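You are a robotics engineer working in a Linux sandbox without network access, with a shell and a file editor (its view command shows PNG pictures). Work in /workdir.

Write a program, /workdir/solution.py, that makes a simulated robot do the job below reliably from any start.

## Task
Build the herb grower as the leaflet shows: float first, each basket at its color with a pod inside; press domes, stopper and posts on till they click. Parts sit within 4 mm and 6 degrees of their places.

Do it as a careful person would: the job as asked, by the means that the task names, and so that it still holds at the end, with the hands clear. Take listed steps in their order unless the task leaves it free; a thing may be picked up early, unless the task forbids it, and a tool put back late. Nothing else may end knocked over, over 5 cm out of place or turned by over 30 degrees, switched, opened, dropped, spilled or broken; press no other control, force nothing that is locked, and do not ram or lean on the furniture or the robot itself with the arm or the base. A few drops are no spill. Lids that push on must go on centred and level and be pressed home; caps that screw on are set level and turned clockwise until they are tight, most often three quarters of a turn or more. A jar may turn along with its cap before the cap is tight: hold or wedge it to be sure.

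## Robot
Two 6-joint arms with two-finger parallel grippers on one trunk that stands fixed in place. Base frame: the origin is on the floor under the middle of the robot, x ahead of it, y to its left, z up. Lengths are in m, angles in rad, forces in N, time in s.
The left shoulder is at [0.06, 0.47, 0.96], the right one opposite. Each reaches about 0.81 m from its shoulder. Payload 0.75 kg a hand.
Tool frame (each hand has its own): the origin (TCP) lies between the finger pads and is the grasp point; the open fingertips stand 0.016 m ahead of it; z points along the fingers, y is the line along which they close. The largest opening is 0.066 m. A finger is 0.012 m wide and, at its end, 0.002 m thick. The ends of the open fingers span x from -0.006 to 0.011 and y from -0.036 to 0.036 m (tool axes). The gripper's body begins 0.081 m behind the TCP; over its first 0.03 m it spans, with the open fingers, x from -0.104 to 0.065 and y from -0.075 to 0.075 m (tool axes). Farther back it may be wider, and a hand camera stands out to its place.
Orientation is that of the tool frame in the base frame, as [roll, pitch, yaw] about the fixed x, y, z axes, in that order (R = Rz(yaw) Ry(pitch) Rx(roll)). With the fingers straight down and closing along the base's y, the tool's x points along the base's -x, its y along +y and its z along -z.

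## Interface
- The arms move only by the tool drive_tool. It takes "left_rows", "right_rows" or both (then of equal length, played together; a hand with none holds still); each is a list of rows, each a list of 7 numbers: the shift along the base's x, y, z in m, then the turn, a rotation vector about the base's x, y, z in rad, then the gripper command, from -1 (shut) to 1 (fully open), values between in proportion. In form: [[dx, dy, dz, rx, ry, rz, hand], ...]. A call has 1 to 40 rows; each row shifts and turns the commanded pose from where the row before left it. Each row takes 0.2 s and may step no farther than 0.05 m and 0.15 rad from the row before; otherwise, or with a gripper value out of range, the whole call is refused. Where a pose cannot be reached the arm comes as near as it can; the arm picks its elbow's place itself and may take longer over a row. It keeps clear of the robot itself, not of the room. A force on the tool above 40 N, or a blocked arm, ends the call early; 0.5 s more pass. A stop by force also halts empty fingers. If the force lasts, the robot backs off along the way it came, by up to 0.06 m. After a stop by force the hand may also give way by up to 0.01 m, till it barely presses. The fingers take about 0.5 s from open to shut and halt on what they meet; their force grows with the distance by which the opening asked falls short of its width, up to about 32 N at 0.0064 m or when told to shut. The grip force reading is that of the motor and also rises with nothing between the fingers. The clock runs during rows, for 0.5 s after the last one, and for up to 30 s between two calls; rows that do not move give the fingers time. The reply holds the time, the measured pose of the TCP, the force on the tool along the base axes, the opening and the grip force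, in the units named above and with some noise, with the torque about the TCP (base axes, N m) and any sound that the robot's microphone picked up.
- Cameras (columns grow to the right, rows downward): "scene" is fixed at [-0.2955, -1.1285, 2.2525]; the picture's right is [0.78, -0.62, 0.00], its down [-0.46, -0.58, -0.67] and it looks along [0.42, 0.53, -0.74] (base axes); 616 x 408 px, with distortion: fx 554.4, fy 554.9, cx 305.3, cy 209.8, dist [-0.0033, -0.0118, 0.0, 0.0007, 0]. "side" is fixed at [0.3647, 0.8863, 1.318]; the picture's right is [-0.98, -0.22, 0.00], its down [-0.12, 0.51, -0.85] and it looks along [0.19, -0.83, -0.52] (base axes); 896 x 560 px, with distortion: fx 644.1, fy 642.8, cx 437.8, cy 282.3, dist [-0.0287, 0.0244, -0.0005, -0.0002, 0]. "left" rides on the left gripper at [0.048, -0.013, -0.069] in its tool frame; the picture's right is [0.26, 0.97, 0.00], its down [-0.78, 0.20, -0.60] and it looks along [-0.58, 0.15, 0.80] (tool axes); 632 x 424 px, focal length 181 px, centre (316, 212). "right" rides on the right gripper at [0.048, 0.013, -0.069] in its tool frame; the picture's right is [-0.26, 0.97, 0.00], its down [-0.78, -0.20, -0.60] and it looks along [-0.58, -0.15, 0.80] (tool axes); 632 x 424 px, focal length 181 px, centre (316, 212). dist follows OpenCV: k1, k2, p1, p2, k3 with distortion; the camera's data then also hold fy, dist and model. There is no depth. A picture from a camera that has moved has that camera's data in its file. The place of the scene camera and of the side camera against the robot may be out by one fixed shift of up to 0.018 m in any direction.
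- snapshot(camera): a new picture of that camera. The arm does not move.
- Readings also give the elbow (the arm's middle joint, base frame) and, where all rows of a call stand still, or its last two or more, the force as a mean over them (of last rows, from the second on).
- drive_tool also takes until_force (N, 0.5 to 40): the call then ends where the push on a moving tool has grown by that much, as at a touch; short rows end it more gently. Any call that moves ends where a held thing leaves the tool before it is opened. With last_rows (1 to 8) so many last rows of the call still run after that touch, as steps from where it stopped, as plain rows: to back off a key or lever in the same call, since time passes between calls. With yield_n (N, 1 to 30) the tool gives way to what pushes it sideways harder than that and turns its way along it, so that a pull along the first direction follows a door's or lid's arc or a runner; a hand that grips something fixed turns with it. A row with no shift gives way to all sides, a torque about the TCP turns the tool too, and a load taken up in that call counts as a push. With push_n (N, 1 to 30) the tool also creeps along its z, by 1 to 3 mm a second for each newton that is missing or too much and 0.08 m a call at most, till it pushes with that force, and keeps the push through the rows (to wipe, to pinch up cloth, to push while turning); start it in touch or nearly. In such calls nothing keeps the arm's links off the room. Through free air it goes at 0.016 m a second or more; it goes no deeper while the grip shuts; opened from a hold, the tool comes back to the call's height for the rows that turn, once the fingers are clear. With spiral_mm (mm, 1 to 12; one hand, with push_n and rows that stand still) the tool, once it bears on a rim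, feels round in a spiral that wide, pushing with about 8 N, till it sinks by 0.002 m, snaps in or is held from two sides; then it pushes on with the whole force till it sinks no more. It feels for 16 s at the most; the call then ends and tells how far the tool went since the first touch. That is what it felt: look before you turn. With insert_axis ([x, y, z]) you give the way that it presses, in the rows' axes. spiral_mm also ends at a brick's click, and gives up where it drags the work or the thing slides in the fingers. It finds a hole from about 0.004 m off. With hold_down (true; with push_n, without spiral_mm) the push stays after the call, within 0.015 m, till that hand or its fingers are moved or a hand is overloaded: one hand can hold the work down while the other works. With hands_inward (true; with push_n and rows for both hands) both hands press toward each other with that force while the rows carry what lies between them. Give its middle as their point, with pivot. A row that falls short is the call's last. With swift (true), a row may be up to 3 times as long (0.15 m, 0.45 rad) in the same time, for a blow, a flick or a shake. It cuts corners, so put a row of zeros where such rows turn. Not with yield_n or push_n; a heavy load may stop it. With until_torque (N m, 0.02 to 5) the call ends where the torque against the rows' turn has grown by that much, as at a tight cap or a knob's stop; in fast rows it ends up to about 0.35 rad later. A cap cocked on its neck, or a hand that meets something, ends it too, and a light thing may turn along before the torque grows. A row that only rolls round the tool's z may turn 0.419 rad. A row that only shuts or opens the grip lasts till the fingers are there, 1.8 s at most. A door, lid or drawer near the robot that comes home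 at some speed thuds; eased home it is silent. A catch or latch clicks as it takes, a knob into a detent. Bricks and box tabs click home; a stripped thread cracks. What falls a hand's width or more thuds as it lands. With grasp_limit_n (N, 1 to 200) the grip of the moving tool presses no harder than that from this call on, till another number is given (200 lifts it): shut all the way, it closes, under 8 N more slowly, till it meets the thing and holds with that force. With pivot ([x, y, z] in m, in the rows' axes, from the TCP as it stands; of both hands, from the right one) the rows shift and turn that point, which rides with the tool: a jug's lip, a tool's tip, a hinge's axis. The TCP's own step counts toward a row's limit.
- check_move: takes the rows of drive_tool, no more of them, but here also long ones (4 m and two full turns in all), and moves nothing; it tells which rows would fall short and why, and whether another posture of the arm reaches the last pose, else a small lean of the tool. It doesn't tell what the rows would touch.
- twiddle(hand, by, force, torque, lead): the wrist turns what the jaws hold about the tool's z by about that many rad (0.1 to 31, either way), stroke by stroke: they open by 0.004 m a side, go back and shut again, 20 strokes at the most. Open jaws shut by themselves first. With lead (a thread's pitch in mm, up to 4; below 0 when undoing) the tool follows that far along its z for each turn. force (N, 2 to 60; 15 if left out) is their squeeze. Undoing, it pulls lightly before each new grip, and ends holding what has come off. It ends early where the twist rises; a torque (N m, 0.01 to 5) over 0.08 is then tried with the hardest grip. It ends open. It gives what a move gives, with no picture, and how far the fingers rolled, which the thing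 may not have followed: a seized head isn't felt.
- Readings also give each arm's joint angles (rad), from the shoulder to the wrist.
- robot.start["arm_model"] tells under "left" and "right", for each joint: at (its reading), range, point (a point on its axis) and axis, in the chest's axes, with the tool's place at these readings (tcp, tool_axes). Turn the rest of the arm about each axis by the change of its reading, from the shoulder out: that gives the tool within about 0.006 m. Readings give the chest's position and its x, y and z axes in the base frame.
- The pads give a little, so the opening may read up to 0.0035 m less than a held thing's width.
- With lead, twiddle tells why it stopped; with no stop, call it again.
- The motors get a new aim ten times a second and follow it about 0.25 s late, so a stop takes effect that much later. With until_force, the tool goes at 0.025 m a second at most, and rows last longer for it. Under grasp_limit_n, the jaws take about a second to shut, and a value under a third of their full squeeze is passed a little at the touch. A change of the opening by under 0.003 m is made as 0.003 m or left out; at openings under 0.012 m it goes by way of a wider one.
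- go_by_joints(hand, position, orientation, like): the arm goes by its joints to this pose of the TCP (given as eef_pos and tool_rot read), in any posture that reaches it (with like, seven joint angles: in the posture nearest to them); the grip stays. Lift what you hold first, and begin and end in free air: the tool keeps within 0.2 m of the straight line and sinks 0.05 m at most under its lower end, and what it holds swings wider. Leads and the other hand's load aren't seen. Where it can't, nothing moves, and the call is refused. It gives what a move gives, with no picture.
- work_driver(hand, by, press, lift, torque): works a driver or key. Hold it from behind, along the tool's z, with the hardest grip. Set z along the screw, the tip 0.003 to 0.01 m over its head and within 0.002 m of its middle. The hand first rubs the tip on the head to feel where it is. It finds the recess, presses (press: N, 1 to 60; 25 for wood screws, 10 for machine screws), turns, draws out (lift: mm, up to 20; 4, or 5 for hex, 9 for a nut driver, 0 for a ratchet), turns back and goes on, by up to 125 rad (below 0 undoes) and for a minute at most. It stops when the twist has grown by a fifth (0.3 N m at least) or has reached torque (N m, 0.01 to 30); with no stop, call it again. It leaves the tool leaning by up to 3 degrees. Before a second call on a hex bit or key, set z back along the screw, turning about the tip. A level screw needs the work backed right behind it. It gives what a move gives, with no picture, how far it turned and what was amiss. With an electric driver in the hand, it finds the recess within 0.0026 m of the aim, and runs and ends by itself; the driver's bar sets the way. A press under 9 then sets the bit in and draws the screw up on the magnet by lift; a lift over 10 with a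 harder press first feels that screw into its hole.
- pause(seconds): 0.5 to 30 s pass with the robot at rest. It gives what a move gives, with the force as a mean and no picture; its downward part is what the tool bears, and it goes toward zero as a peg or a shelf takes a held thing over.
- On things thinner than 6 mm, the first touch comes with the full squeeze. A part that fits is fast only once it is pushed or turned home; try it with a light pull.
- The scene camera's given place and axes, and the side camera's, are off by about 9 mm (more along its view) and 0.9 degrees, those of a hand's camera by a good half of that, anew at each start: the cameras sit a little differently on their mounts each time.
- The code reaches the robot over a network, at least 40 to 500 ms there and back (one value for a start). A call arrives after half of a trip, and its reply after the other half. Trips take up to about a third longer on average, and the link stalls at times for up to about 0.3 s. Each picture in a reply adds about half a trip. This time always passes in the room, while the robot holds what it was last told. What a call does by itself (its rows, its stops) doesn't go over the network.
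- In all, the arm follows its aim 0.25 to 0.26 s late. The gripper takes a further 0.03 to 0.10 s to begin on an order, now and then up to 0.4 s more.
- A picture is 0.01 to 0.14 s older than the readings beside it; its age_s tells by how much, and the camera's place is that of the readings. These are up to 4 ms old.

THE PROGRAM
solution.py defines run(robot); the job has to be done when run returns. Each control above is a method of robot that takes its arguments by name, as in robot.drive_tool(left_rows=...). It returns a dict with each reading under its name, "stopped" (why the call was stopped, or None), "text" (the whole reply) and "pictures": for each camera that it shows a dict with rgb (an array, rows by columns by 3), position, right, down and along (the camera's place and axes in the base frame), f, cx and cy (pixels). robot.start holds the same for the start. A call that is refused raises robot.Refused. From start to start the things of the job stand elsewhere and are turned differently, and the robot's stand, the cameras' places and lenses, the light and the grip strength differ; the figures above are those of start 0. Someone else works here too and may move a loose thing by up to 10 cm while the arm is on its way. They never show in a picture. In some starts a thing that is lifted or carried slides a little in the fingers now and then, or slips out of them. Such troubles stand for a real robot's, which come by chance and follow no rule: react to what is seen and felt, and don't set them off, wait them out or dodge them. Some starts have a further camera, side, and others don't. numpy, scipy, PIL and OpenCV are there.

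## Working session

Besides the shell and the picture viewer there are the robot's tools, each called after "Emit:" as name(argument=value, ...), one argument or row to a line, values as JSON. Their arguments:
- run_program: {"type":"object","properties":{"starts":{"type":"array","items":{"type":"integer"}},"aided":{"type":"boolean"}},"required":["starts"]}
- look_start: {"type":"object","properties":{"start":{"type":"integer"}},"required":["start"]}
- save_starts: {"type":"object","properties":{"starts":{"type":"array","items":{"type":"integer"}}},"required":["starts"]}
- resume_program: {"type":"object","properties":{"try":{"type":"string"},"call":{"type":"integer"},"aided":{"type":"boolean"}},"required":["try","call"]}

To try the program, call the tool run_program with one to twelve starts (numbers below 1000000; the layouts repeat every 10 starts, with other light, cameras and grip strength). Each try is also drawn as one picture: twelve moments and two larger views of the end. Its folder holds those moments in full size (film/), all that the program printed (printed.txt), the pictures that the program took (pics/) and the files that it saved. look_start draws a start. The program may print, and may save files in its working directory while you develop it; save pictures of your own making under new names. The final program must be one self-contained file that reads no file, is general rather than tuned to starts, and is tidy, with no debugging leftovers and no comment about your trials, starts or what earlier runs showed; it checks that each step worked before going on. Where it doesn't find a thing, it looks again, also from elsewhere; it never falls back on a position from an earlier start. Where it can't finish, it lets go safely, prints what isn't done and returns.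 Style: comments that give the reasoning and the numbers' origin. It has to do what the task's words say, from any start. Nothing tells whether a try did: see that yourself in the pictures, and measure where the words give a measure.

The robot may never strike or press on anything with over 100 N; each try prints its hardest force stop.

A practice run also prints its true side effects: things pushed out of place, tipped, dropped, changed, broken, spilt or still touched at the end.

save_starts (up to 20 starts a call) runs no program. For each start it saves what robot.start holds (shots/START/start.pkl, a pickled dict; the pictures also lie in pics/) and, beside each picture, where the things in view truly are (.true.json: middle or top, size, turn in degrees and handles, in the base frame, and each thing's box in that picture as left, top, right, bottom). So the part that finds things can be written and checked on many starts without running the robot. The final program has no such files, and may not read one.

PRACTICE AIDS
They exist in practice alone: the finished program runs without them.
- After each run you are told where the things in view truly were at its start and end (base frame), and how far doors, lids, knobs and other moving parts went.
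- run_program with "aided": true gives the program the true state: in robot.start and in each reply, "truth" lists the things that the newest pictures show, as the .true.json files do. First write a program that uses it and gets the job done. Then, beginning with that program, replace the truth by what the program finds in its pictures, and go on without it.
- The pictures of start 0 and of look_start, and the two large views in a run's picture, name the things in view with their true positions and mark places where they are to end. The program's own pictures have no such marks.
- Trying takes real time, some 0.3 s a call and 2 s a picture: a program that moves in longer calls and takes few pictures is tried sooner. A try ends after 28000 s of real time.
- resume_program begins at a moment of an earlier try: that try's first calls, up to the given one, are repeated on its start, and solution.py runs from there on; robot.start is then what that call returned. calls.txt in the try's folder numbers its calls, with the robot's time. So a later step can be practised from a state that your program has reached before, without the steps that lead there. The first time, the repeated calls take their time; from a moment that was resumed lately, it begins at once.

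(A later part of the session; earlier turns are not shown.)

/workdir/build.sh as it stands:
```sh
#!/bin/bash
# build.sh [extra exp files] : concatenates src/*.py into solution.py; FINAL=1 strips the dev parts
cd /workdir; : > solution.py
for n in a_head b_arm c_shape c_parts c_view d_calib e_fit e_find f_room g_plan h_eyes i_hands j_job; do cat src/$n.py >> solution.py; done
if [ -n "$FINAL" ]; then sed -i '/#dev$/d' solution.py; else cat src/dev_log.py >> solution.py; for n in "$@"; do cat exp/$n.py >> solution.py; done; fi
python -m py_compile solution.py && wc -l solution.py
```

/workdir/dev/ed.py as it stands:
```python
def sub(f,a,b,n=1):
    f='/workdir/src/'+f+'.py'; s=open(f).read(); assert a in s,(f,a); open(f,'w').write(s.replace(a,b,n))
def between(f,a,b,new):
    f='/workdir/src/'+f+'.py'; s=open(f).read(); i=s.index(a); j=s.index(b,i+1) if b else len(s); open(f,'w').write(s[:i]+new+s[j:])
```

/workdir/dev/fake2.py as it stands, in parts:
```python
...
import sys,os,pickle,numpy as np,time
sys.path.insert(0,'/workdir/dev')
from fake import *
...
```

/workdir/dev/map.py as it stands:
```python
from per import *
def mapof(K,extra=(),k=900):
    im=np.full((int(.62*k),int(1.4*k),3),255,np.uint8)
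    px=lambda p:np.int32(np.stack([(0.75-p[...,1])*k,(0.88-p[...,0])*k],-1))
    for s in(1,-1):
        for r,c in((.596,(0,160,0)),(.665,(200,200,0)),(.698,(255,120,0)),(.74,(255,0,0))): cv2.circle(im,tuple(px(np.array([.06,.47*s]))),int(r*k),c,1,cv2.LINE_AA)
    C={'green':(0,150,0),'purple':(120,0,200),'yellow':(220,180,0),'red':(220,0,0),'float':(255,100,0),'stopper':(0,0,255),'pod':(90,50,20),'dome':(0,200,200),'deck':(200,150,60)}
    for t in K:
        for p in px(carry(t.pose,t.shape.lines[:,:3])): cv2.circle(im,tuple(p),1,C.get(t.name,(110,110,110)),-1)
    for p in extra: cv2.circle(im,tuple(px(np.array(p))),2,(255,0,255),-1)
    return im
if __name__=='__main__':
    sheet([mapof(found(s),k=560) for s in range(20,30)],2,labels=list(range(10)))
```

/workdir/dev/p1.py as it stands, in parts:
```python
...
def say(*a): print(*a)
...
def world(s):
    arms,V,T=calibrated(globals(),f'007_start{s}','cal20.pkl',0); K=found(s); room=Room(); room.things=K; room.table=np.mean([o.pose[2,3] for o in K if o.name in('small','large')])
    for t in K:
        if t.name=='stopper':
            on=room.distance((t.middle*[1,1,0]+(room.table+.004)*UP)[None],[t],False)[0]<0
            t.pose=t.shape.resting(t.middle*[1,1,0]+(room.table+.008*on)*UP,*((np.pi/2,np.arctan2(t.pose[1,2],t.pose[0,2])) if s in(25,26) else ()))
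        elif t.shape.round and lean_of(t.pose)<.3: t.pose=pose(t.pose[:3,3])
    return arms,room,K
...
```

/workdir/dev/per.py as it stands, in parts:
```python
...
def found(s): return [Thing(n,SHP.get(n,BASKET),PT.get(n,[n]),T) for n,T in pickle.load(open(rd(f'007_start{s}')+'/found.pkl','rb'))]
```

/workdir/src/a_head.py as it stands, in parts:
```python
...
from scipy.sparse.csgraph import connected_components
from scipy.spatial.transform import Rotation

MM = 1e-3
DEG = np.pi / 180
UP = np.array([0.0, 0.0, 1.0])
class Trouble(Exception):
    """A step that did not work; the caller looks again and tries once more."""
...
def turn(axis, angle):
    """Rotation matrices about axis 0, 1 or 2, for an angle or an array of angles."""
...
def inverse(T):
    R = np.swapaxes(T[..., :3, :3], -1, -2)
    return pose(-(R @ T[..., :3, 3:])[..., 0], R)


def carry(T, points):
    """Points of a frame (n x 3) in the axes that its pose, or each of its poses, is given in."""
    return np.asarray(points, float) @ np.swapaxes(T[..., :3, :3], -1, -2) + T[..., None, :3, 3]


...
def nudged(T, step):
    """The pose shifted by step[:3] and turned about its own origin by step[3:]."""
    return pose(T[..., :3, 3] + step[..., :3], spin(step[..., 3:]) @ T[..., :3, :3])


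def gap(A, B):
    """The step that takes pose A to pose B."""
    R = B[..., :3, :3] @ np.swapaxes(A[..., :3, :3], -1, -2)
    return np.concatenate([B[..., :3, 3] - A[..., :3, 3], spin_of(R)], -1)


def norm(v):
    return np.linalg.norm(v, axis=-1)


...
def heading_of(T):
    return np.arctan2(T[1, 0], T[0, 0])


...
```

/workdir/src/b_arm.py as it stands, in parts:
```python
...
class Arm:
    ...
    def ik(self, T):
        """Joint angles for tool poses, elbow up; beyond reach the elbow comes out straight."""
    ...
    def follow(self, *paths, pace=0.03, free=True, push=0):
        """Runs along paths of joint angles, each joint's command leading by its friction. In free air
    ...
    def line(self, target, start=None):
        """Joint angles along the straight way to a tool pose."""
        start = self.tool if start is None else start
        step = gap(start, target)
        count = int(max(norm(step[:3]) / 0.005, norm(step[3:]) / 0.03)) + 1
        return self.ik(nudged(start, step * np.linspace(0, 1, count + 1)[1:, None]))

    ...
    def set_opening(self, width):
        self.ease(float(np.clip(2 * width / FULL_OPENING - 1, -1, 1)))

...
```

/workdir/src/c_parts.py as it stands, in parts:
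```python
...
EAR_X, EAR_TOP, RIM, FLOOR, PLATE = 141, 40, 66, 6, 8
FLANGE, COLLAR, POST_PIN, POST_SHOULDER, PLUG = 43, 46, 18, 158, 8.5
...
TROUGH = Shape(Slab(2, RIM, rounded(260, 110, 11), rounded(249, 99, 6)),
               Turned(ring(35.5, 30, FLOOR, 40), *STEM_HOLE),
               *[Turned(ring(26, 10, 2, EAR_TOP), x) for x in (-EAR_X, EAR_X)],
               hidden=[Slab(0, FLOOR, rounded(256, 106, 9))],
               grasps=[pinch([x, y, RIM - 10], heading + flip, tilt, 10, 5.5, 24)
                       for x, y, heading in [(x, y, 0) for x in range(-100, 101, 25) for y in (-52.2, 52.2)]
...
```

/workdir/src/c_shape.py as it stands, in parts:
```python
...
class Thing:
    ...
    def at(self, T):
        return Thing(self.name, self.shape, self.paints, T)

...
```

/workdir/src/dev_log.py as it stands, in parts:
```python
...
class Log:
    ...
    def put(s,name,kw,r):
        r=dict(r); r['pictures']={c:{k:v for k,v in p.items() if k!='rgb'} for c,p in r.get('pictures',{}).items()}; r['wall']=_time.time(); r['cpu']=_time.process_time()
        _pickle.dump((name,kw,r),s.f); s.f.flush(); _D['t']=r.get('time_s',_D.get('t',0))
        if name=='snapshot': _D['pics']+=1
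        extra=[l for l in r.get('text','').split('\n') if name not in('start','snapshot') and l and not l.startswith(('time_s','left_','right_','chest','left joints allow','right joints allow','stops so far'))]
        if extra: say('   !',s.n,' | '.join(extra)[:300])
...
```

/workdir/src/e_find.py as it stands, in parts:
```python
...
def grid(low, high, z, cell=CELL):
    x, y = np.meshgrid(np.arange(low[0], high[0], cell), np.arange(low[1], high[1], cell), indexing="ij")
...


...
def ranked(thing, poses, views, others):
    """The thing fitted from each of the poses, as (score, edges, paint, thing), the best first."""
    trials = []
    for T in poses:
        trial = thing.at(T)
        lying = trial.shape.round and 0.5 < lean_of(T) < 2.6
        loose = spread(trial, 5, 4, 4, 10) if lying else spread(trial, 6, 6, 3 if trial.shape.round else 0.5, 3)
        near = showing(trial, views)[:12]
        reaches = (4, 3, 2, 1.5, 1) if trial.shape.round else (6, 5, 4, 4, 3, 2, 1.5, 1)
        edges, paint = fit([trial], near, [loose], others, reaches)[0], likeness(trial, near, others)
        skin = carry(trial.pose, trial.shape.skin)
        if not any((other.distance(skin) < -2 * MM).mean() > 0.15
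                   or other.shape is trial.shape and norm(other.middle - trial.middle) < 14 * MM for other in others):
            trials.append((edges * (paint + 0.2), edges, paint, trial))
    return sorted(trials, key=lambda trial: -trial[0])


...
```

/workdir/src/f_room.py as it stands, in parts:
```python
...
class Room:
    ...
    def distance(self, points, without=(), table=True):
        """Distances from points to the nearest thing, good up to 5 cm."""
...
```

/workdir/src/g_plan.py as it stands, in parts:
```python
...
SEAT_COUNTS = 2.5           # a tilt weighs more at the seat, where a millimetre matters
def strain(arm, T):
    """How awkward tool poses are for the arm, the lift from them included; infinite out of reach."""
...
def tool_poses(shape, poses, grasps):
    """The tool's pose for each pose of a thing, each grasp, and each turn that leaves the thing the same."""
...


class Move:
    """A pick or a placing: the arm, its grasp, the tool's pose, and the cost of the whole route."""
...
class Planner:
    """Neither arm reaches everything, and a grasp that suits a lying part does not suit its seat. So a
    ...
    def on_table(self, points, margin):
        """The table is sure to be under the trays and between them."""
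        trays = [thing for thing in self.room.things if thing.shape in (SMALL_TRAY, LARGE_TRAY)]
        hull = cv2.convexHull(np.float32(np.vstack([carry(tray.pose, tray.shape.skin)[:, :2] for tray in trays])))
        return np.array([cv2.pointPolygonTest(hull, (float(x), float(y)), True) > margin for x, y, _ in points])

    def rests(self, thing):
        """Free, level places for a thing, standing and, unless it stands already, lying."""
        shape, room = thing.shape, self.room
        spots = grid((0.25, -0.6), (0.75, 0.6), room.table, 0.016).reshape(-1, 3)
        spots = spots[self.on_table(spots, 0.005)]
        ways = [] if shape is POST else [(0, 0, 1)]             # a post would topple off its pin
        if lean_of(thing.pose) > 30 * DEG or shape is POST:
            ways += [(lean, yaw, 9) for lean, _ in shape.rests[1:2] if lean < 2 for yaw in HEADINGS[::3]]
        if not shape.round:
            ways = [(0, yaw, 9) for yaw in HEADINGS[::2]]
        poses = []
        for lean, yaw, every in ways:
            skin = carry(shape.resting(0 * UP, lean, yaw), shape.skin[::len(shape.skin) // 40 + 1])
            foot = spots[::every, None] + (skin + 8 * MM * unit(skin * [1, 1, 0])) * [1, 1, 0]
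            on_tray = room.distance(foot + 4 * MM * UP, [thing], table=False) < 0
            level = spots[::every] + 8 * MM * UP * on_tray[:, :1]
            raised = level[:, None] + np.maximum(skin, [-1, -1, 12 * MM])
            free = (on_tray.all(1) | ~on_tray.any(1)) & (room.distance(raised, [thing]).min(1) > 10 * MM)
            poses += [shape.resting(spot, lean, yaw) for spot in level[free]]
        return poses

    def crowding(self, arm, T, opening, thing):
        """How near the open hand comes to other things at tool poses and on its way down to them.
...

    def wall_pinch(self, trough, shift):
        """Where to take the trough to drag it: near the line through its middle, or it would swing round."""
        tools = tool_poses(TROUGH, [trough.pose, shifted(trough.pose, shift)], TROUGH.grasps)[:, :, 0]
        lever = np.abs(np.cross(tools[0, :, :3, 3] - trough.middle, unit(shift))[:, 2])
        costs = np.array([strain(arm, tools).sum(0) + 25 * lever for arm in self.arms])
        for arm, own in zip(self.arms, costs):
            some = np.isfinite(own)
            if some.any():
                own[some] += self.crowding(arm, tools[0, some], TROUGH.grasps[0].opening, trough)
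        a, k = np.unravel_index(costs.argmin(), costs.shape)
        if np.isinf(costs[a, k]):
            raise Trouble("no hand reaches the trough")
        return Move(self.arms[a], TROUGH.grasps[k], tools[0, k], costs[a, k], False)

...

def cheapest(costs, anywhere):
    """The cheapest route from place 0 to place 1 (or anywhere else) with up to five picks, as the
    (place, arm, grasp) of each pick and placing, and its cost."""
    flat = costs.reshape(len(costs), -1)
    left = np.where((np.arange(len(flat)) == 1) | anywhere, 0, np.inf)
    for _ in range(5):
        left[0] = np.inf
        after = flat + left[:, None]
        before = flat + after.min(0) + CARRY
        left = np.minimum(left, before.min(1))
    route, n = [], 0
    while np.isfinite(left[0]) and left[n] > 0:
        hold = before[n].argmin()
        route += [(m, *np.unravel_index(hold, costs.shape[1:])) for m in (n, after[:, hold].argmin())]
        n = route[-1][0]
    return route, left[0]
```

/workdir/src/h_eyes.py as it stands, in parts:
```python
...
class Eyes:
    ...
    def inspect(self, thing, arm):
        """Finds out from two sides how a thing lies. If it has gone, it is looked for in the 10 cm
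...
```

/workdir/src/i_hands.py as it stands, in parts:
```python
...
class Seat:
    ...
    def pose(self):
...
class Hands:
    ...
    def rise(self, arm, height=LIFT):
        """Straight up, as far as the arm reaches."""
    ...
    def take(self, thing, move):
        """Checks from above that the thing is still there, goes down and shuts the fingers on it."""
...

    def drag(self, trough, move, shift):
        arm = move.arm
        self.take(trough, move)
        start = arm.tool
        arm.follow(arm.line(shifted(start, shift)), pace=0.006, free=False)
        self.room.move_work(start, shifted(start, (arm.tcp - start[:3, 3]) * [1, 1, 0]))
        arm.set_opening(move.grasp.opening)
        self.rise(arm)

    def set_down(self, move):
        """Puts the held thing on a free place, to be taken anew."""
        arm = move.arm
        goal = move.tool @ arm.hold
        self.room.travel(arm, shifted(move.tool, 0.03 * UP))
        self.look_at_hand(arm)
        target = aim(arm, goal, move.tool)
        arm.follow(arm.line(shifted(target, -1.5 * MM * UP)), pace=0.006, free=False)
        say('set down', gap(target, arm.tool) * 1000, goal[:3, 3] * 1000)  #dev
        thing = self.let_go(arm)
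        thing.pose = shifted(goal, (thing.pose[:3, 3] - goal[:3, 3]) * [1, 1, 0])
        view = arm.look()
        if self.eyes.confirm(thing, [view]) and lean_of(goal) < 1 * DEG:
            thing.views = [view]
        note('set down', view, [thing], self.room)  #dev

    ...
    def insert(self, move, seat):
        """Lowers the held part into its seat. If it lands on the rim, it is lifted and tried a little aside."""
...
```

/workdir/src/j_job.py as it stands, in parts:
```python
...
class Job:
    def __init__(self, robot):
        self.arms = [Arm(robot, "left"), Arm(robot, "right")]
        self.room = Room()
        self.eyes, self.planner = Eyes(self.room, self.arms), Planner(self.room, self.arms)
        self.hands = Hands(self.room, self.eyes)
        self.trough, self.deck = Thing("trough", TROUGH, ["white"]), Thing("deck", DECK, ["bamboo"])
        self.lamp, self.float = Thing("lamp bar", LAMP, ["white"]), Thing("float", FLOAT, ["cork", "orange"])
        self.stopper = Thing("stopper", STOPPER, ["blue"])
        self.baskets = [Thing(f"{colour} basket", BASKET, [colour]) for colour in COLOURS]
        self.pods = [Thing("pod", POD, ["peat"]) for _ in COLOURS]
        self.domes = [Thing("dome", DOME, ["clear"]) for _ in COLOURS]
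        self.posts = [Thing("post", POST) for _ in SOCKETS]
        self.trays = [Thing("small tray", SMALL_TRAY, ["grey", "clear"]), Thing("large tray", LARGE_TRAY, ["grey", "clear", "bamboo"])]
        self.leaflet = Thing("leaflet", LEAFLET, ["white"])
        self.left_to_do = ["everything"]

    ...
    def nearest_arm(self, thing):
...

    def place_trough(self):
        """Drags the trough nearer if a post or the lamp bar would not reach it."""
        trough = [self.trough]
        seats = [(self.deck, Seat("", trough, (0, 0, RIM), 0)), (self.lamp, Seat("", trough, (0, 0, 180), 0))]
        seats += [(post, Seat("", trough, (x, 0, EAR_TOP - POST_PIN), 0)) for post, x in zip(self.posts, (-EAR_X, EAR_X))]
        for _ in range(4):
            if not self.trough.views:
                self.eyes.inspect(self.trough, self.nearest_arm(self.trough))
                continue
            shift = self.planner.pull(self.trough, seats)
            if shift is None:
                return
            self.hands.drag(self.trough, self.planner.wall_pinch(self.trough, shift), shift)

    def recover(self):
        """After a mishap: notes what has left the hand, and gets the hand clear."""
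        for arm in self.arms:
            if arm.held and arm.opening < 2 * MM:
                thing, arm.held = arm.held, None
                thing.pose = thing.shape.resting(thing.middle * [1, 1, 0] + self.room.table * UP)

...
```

View /workdir/v/a.png

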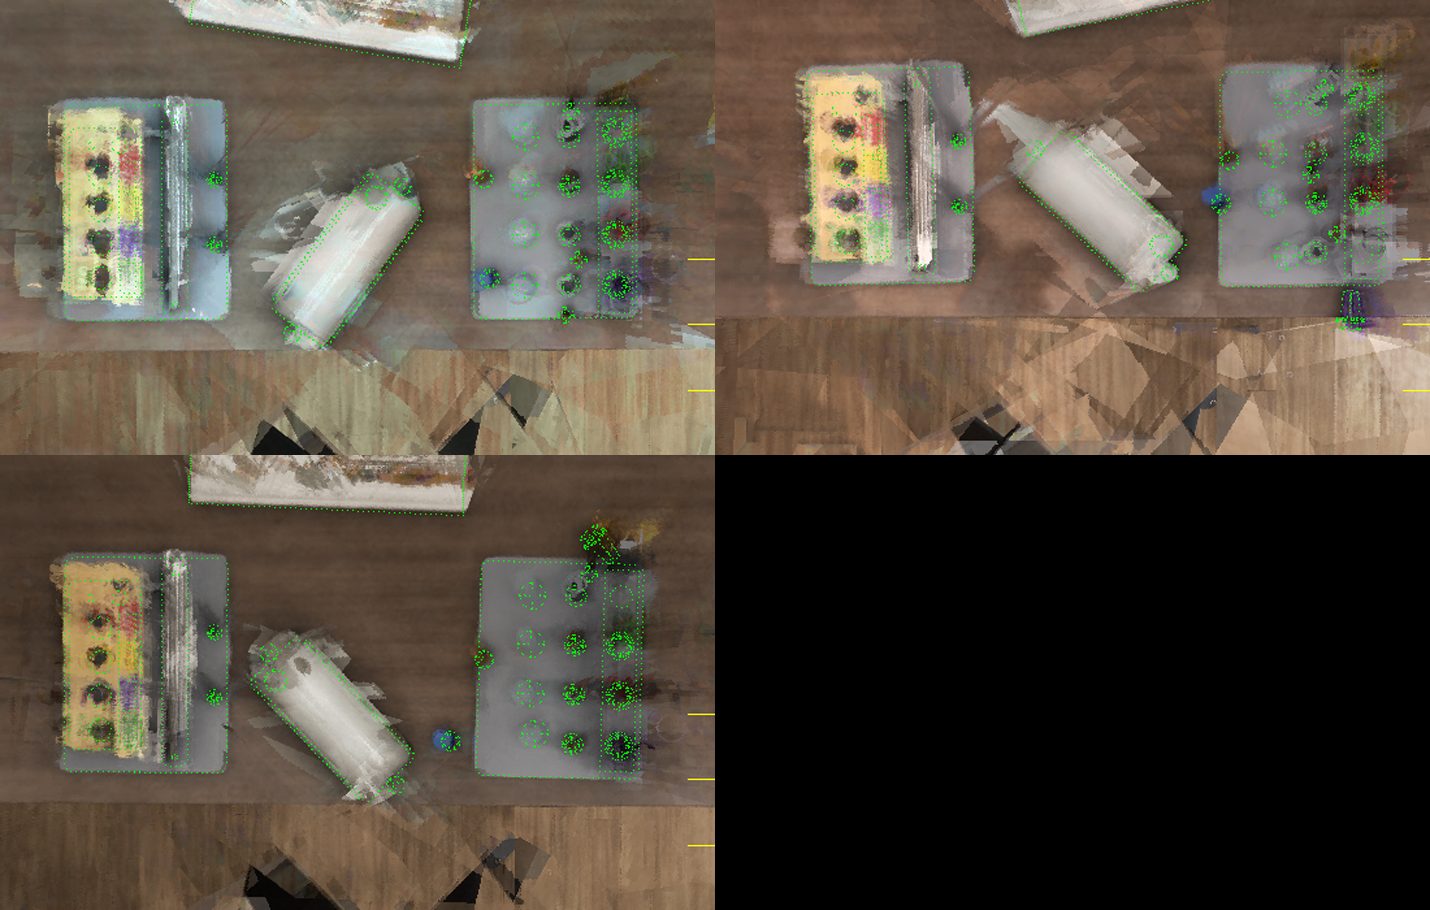

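```bash
cd /workdir && cat > /tmp/e.py <<'EOF'
import sys; sys.path.insert(0,'/workdir/dev')
from ed import *
between('g_plan','    def wall_pinch','def cheapest','''    def better_place(self, trough, loads):
        """Where to drag the trough so that the long parts, which stay in one hand, reach it with little
        tilt (the small ones lie between these). Loads are such parts, each with its seat's pose in the
        trough's frame. None if the trough stands well."""
        steps = np.array([(x, y, 0, 0, 0, yaw) for yaw in np.arange(-60, 61, 15) * DEG
                          for x, y, _ in grid((-0.16, -0.16), (0.161, 0.161), 0, 0.02).reshape(-1, 3)])
        effort = 15 * norm(steps[:, :3]) + 1.5 * np.abs(steps[:, 5])
        steps, effort = steps[np.argsort(effort)], np.sort(effort)
        # It needs room all along its way; overhanging the trays' line by 5 cm it still stands safely.
        foot = trough.shape.skin[trough.shape.skin[:, 2] < 5 * MM][::2]
        keep = self.on_table(carry(nudged(trough.pose, steps), foot[::4]), -0.05).all(1)
        for share in (1, 0.75, 0.5, 0.25):
            way = carry(nudged(trough.pose, share * steps[keep]), foot)
            keep[keep] = self.room.distance(way, self.room.work, table=False).min(1) > 0.012 * share
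        keep[0] = True
        places, worst = nudged(trough.pose, steps[keep]), 0
        for thing, seat in loads:
            grasps = [grasp for grasp in thing.shape.grasps if grasp.pose[2, 2] < -0.45]
            tools = tool_poses(thing.shape, [thing.pose, *places @ seat], grasps)
            costs = [strain(arm, tools).min(-1) + [grasp.cost for grasp in grasps] for arm in self.arms]
            worst = np.maximum(worst, np.min([(cost[0] + SEAT_COUNTS * cost[1:]).min(-1) for cost in costs], axis=0))
        best = np.argmin(worst + effort[keep])
        say('pull? worst', worst[0], worst[best], steps[keep][best] * [1000, 1000, 0, 0, 0, 1 / DEG])  #dev
        return places[best] if worst[0] > 3 and best > 0 else None

    def wall_pinch(self, trough, goal):
        """Where to take the trough to drag it to a goal. Pulled at r and moving by v it turns by
        (r x v) / k^2, where k is about 85 mm, the mean reach of its foot; that should be the turn wanted."""
        tools = tool_poses(TROUGH, [trough.pose, goal], TROUGH.grasps)[:, :, 0]
        step, k = gap(trough.pose, goal), 0.085
        astray = np.cross(tools[0, :, :3, 3] - trough.middle, step[:3])[:, 2] - k ** 2 * step[5]
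        costs = np.array([strain(arm, tools).sum(0) for arm in self.arms]) + 30 * np.abs(astray) / np.hypot(norm(step[:3]), k * step[5])
        for arm, own in zip(self.arms, costs):
            own[np.abs(np.diff(arm.ik(tools), axis=0)).max((0, 2)) > 2] = np.inf        # the wrist would have to unwind
            some = np.isfinite(own)
            if some.any():
                own[some] += self.crowding(arm, tools[0, some], TROUGH.grasps[0].opening, trough)
        a, g = np.unravel_index(costs.argmin(), costs.shape)
        if np.isinf(costs[a, g]):
            raise Trouble("no hand reaches the trough")
        say('pinch', self.arms[a].name, costs[a, g], astray[g] / k ** 2 / DEG, TROUGH.grasps[g].pose[:3, 3] * 1000)  #dev
        return Move(self.arms[a], TROUGH.grasps[g], tools[0, g], costs[a, g], False)


''')
between('g_plan','''        hull = cv2.convexHull''','    def rests','''        sides = ConvexHull(np.vstack([carry(tray.pose, tray.shape.skin)[:, :2] for tray in trays])).equations
        return (points[..., :2] @ sides[:, :2].T + sides[:, 2]).max(-1) < -margin

''')
sub('a_head','from scipy.spatial.transform','from scipy.spatial import ConvexHull\nfrom scipy.spatial.transform')
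between('i_hands','    def drag','    def set_down','''    def drag(self, trough, move, goal):
        arm = move.arm
        hold = self.take(trough, move)
        arm.follow(arm.line(goal @ inverse(trough.pose) @ arm.tool), pace=0.006, free=False)
        dragged = arm.tool @ hold
        self.eyes.put(trough, pose([*dragged[:2, 3], trough.pose[2, 3]], turn(2, heading_of(dragged))))
        arm.set_opening(move.grasp.opening)
        self.rise(arm)

''')
between('j_job','    def place_trough','    def recover','''    def place_trough(self):
        """Drags the trough nearer if the deck, a post or the lamp bar would hardly reach it."""
        pin = EAR_TOP - POST_PIN
        loads = [(self.deck, (0, 0, RIM)), (self.lamp, (0, 0, pin + POST_SHOULDER))]
        loads += [(post, (x, 0, pin)) for post, x in zip(self.posts, (-EAR_X, EAR_X))]
        while not self.trough.views:
            self.eyes.inspect(self.trough, self.nearest_arm(self.trough))
            goal = self.planner.better_place(self.trough, [(thing, pose(np.array(point) * MM)) for thing, point in loads])
            if goal is not None and self.drags < 4:
                self.drags += 1
                self.hands.drag(self.trough, self.planner.wall_pinch(self.trough, goal), goal)

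''')
sub('j_job','''        self.left_to_do = ["everything"]''','''        self.left_to_do, self.drags = ["everything"], 0''')
EOF
python /tmp/e.py; ./build.sh; cd dev; cat > p7.py <<'EOF'
from p1 import *
for s in range(20,30):
    arms,room,K=world(s); P=Planner(room,arms); N=lambda n:[t for t in K if t.name==n]; tr=N('trough')[0]; room.work=[tr]; at=lambda *p:pose(np.array(p)*MM)
    lamp=N('lamp')[0]
    if lamp.pose[:3,0]@N('deck')[0].pose[:3,0]<0: lamp.pose=lamp.pose@pose(R=turn(2,np.pi))
    print('==',s,end=' '); t0=time.time()
    sh=P.better_place(tr,[(N('deck')[0],at(0,0,66)),(lamp,at(0,0,180))]+[(p,at(x,0,22)) for p,x in zip(N('post'),(-141,141))])
    if sh is not None: m=P.wall_pinch(tr,sh); print(time.time()-t0)
EOF
python p7.py; timeout 500 python fake2.py 21 22
```

```text
1848 solution.py
== 20 pull? worst inf 0.9121345003447091 [-60.  40.   0.   0.   0.   0.]
pinch left 0.08226300491194583 1.565500078910922 [-26.   52.2  62. ]
0.3445277214050293
== 21 pull? worst 5.459954158046882 2.0026518677294707 [-60.  20.   0.   0.   0. -30.]
pinch left 0.37350107936674 4.9866165025217475 [ -0.06 -52.2   62.08]
0.4219365119934082
== 22 pull? worst inf 3.95340894351042 [-80.  20.   0.   0.   0.  30.]
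pinch right 2.2542264163725916 -43.156423061841345 [ 51.11 -52.2   61.98]
0.31227540969848633
== 23 pull? worst 0.2651994330310809 0.2651994330310809 [-0. -0.  0.  0.  0.  0.]
== 24 pull? worst 2.0020463897507272 0.2653253558511822 [-20.  20.   0.   0.   0.  15.]
== 25 pull? worst 3.485001703866533 0.8736690301662652 [-60.  20.   0.   0.   0.   0.]
pinch left 0.171298659510019 2.8608456958240023 [ 51.  -52.2  62. ]
0.42861032485961914
== 26 pull? worst 0.2656350164802138 0.2656350164802138 [-0. -0.  0.  0.  0.  0.]
== 27 pull? worst 1.9559449258371435 0.8665179052934333 [-20.  20.   0.   0.   0.   0.]
== 28 pull? worst 2.6531212160575426 0.895295978133835 [-40.  20.   0.   0.   0.   0.]
== 29 pull? worst inf 0.37663259227556867 [-20.  20.   0.   0.   0.   0.]
pinch left 0.006408605199952984 0.04743002732847416 [-1.  52.2 62. ]
0.38530826568603516
15 pull? worst 5.47 0.87 [-80.  20.   0.   0.   0. -60.]
51 pull? worst 0.87 0.87 [-0. -0.  0.  0.  0.  0.]
868 TROUBLE the dome is nowhere to be seen
999 TROUBLE the dome is nowhere to be seen
1131 TROUBLE the dome is nowhere to be seen
1264 TROUBLE the dome is nowhere to be seen
14 pull? worst inf 3.7 [-80.  20.   0.   0.   0.  30.]
56 pull? worst 3.7 3.7 [-0. -0.  0.  0.  0.  0.]
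825 TROUBLE the dome is nowhere to be seen
957 TROUBLE the dome is nowhere to be seen
1091 TROUBLE the dome is nowhere to be seen
1225 TROUBLE the dome is nowhere to be seen
Stopped because the dome is nowhere to be seen. Not done: dome on the green basket, dome on the purple basket, dome on the yellow basket, dome on the red basket, stopper, post, post, lamp bar.
21 sim 1269 cpu 14
Stopped because the dome is nowhere to be seen. Not done: dome on the purple basket, dome on the yellow basket, dome on the red basket, stopper, post, post, lamp bar.
22 sim 1230 cpu 13
```

```bash
cd /workdir/dev && cat > /tmp/q.py <<'EOF'
import sys; sys.path.insert(0,'/workdir/dev')
from p1 import *
for s in range(20,30):
    K=found(s); tray=[t for t in K if t.name=='small'][0]; big=[t for t in K if t.name=='large'][0]
    print(s,'tray z',round(tray.pose[2,3]*1000,1),round(big.pose[2,3]*1000,1),{n:[round((t.pose[2,3]-tray.pose[2,3])*1000,1) for t in K if t.name==n] for n in('dome','pod','float','stopper','red','post','deck','lamp','trough')})
EOF
python /tmp/q.py
```

```text
20 tray z 738.1 739.3 {'dome': [np.float64(9.1), np.float64(8.9), np.float64(9.7), np.float64(8.3)], 'pod': [np.float64(7.7), np.float64(7.6), np.float64(7.3), np.float64(7.2)], 'float': [np.float64(8.6)], 'stopper': [np.float64(28.5)], 'red': [np.float64(9.7)], 'post': [np.float64(9.2), np.float64(8.9)], 'deck': [np.float64(22.1)], 'lamp': [np.float64(21.4)], 'trough': [np.float64(1.8)]}
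21 tray z 742.6 744.6 {'dome': [np.float64(9.3), np.float64(6.9), np.float64(7.3), np.float64(7.8)], 'pod': [np.float64(9.6), np.float64(6.9), np.float64(7.1), np.float64(7.3)], 'float': [np.float64(7.7)], 'stopper': [np.float64(19.1)], 'red': [np.float64(6.3)], 'post': [np.float64(10.9), np.float64(10.2)], 'deck': [np.float64(23.0)], 'lamp': [np.float64(22.4)], 'trough': [np.float64(1.7)]}
22 tray z 742.1 739.1 {'dome': [np.float64(9.1), np.float64(5.7), np.float64(9.5), np.float64(7.4)], 'pod': [np.float64(9.8), np.float64(8.1), np.float64(8.4), np.float64(8.6)], 'float': [np.float64(7.5)], 'stopper': [np.float64(20.7)], 'red': [np.float64(7.4)], 'post': [np.float64(6.0), np.float64(5.2)], 'deck': [np.float64(17.3)], 'lamp': [np.float64(16.9)], 'trough': [np.float64(-0.7)]}
23 tray z 736.8 734.9 {'dome': [np.float64(8.4), np.float64(10.4), np.float64(7.4), np.float64(7.8)], 'pod': [np.float64(9.6), np.float64(8.0), np.float64(10.2), np.float64(6.6)], 'float': [np.float64(7.7)], 'stopper': [np.float64(21.1)], 'red': [np.float64(12.3)], 'post': [np.float64(7.0), np.float64(7.3)], 'deck': [np.float64(19.0)], 'lamp': [np.float64(18.3)], 'trough': [np.float64(-0.0)]}
24 tray z 743.0 743.4 {'dome': [np.float64(6.6), np.float64(6.9), np.float64(6.1), np.float64(6.9)], 'pod': [np.float64(7.1), np.float64(8.2), np.float64(6.9), np.float64(7.8)], 'float': [np.float64(8.0)], 'stopper': [np.float64(-0.3)], 'red': [np.float64(8.2)], 'post': [np.float64(9.6), np.float64(8.8)], 'deck': [np.float64(20.9)], 'lamp': [np.float64(19.8)], 'trough': [np.float64(-0.6)]}
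25 tray z 738.8 737.6 {'dome': [np.float64(8.1), np.float64(7.8), np.float64(8.5), np.float64(7.9)], 'pod': [np.float64(8.6), np.float64(8.0), np.float64(8.0), np.float64(8.1)], 'float': [np.float64(8.0)], 'stopper': [np.float64(14.9)], 'red': [np.float64(12.3)], 'post': [np.float64(8.1), np.float64(8.0)], 'deck': [np.float64(19.3)], 'lamp': [np.float64(18.6)], 'trough': [np.float64(-1.0)]}
26 tray z 739.1 738.6 {'dome': [np.float64(8.3), np.float64(8.0), np.float64(9.5), np.float64(8.1)], 'pod': [np.float64(8.3), np.float64(6.5), np.float64(7.6), np.float64(7.2)], 'float': [np.float64(8.1)], 'stopper': [np.float64(11.7)], 'red': [np.float64(11.0)], 'post': [np.float64(7.8), np.float64(7.6)], 'deck': [np.float64(19.7)], 'lamp': [np.float64(19.1)], 'trough': [np.float64(0.1)]}
27 tray z 741.9 741.3 {'dome': [np.float64(8.1), np.float64(6.1), np.float64(5.8), np.float64(4.1)], 'pod': [np.float64(8.0), np.float64(7.7), np.float64(8.4), np.float64(7.7)], 'float': [np.float64(12.7)], 'stopper': [np.float64(20.3)], 'red': [np.float64(9.7)], 'post': [np.float64(7.7), np.float64(7.3)], 'deck': [np.float64(19.9)], 'lamp': [np.float64(18.6)], 'trough': [np.float64(0.3)]}
28 tray z 738.8 738.2 {'dome': [np.float64(7.0), np.float64(7.3), np.float64(9.6), np.float64(7.7)], 'pod': [np.float64(8.9), np.float64(8.5), np.float64(8.2), np.float64(8.3)], 'float': [np.float64(7.8)], 'stopper': [np.float64(1.0)], 'red': [np.float64(11.5)], 'post': [np.float64(7.5), np.float64(8.0)], 'deck': [np.float64(19.8)], 'lamp': [np.float64(19.9)], 'trough': [np.float64(0.9)]}
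29 tray z 737.7 736.8 {'dome': [np.float64(8.5), np.float64(8.8), np.float64(9.9), np.float64(7.9)], 'pod': [np.float64(8.2), np.float64(7.9), np.float64(9.5), np.float64(9.3)], 'float': [np.float64(7.1)], 'stopper': [np.float64(15.6)], 'red': [np.float64(10.3)], 'post': [np.float64(6.2), np.float64(8.1)], 'deck': [np.float64(19.6)], 'lamp': [np.float64(19.0)], 'trough': [np.float64(-0.3)]}
```

```bash
cd /workdir && cat > /tmp/e.py <<'EOF'
import sys; sys.path.insert(0,'/workdir/dev')
from ed import *
sub('e_find','''        skin = carry(trial.pose, trial.shape.skin)
''','''        skin = carry(trial.pose, trial.shape.skin) + 4 * MM * UP          # clear of what it stands on
''')
EOF
python /tmp/e.py; ./build.sh; cd dev; (timeout 560 python fake2.py 21 22 23 24 25 > /tmp/a.txt 2>&1; cat /tmp/a.txt | cut -c1-200)
```

```text
1848 solution.py
15 pull? worst 5.47 0.87 [-80.  20.   0.   0.   0. -60.]
51 pull? worst 0.87 0.87 [-0. -0.  0.  0.  0.  0.]
14 pull? worst inf 3.7 [-80.  20.   0.   0.   0.  30.]
56 pull? worst 3.7 3.7 [-0. -0.  0.  0.  0.  0.]
/workdir/solution.py:1525: RuntimeWarning: invalid value encountered in arccos
  say('down', miss * 1000, gap(arm.tool, target) * 1000, 'tilt', np.degrees(np.arccos(-target[2, 2])))  #dev
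/workdir/solution.py:1626: RuntimeWarning: invalid value encountered in arccos
  say('above', aside * 1000, gap(target, arm.tool) * 1000, 'tilt', np.degrees(np.arccos(-target[2, 2])))  #dev
15 pull? worst 0.26 0.26 [-0. -0.  0.  0.  0.  0.]
16 pull? worst 1.97 0.26 [-20.  20.   0.   0.   0.  15.]
472 improvise yellow basket [ 9.  6.  0. 16. 40. 56. 46. 30.] 3.0
14 pull? worst 3.5 0.88 [-60.  20.   0.   0.   0.   0.]
43 pull? worst 0.88 0.88 [-0. -0.  0.  0.  0.  0.]
21 sim 1211 cpu 20
22 sim 1088 cpu 15
23 sim 1526 cpu 25
24 sim 1534 cpu 27
25 sim 1519 cpu 23
```

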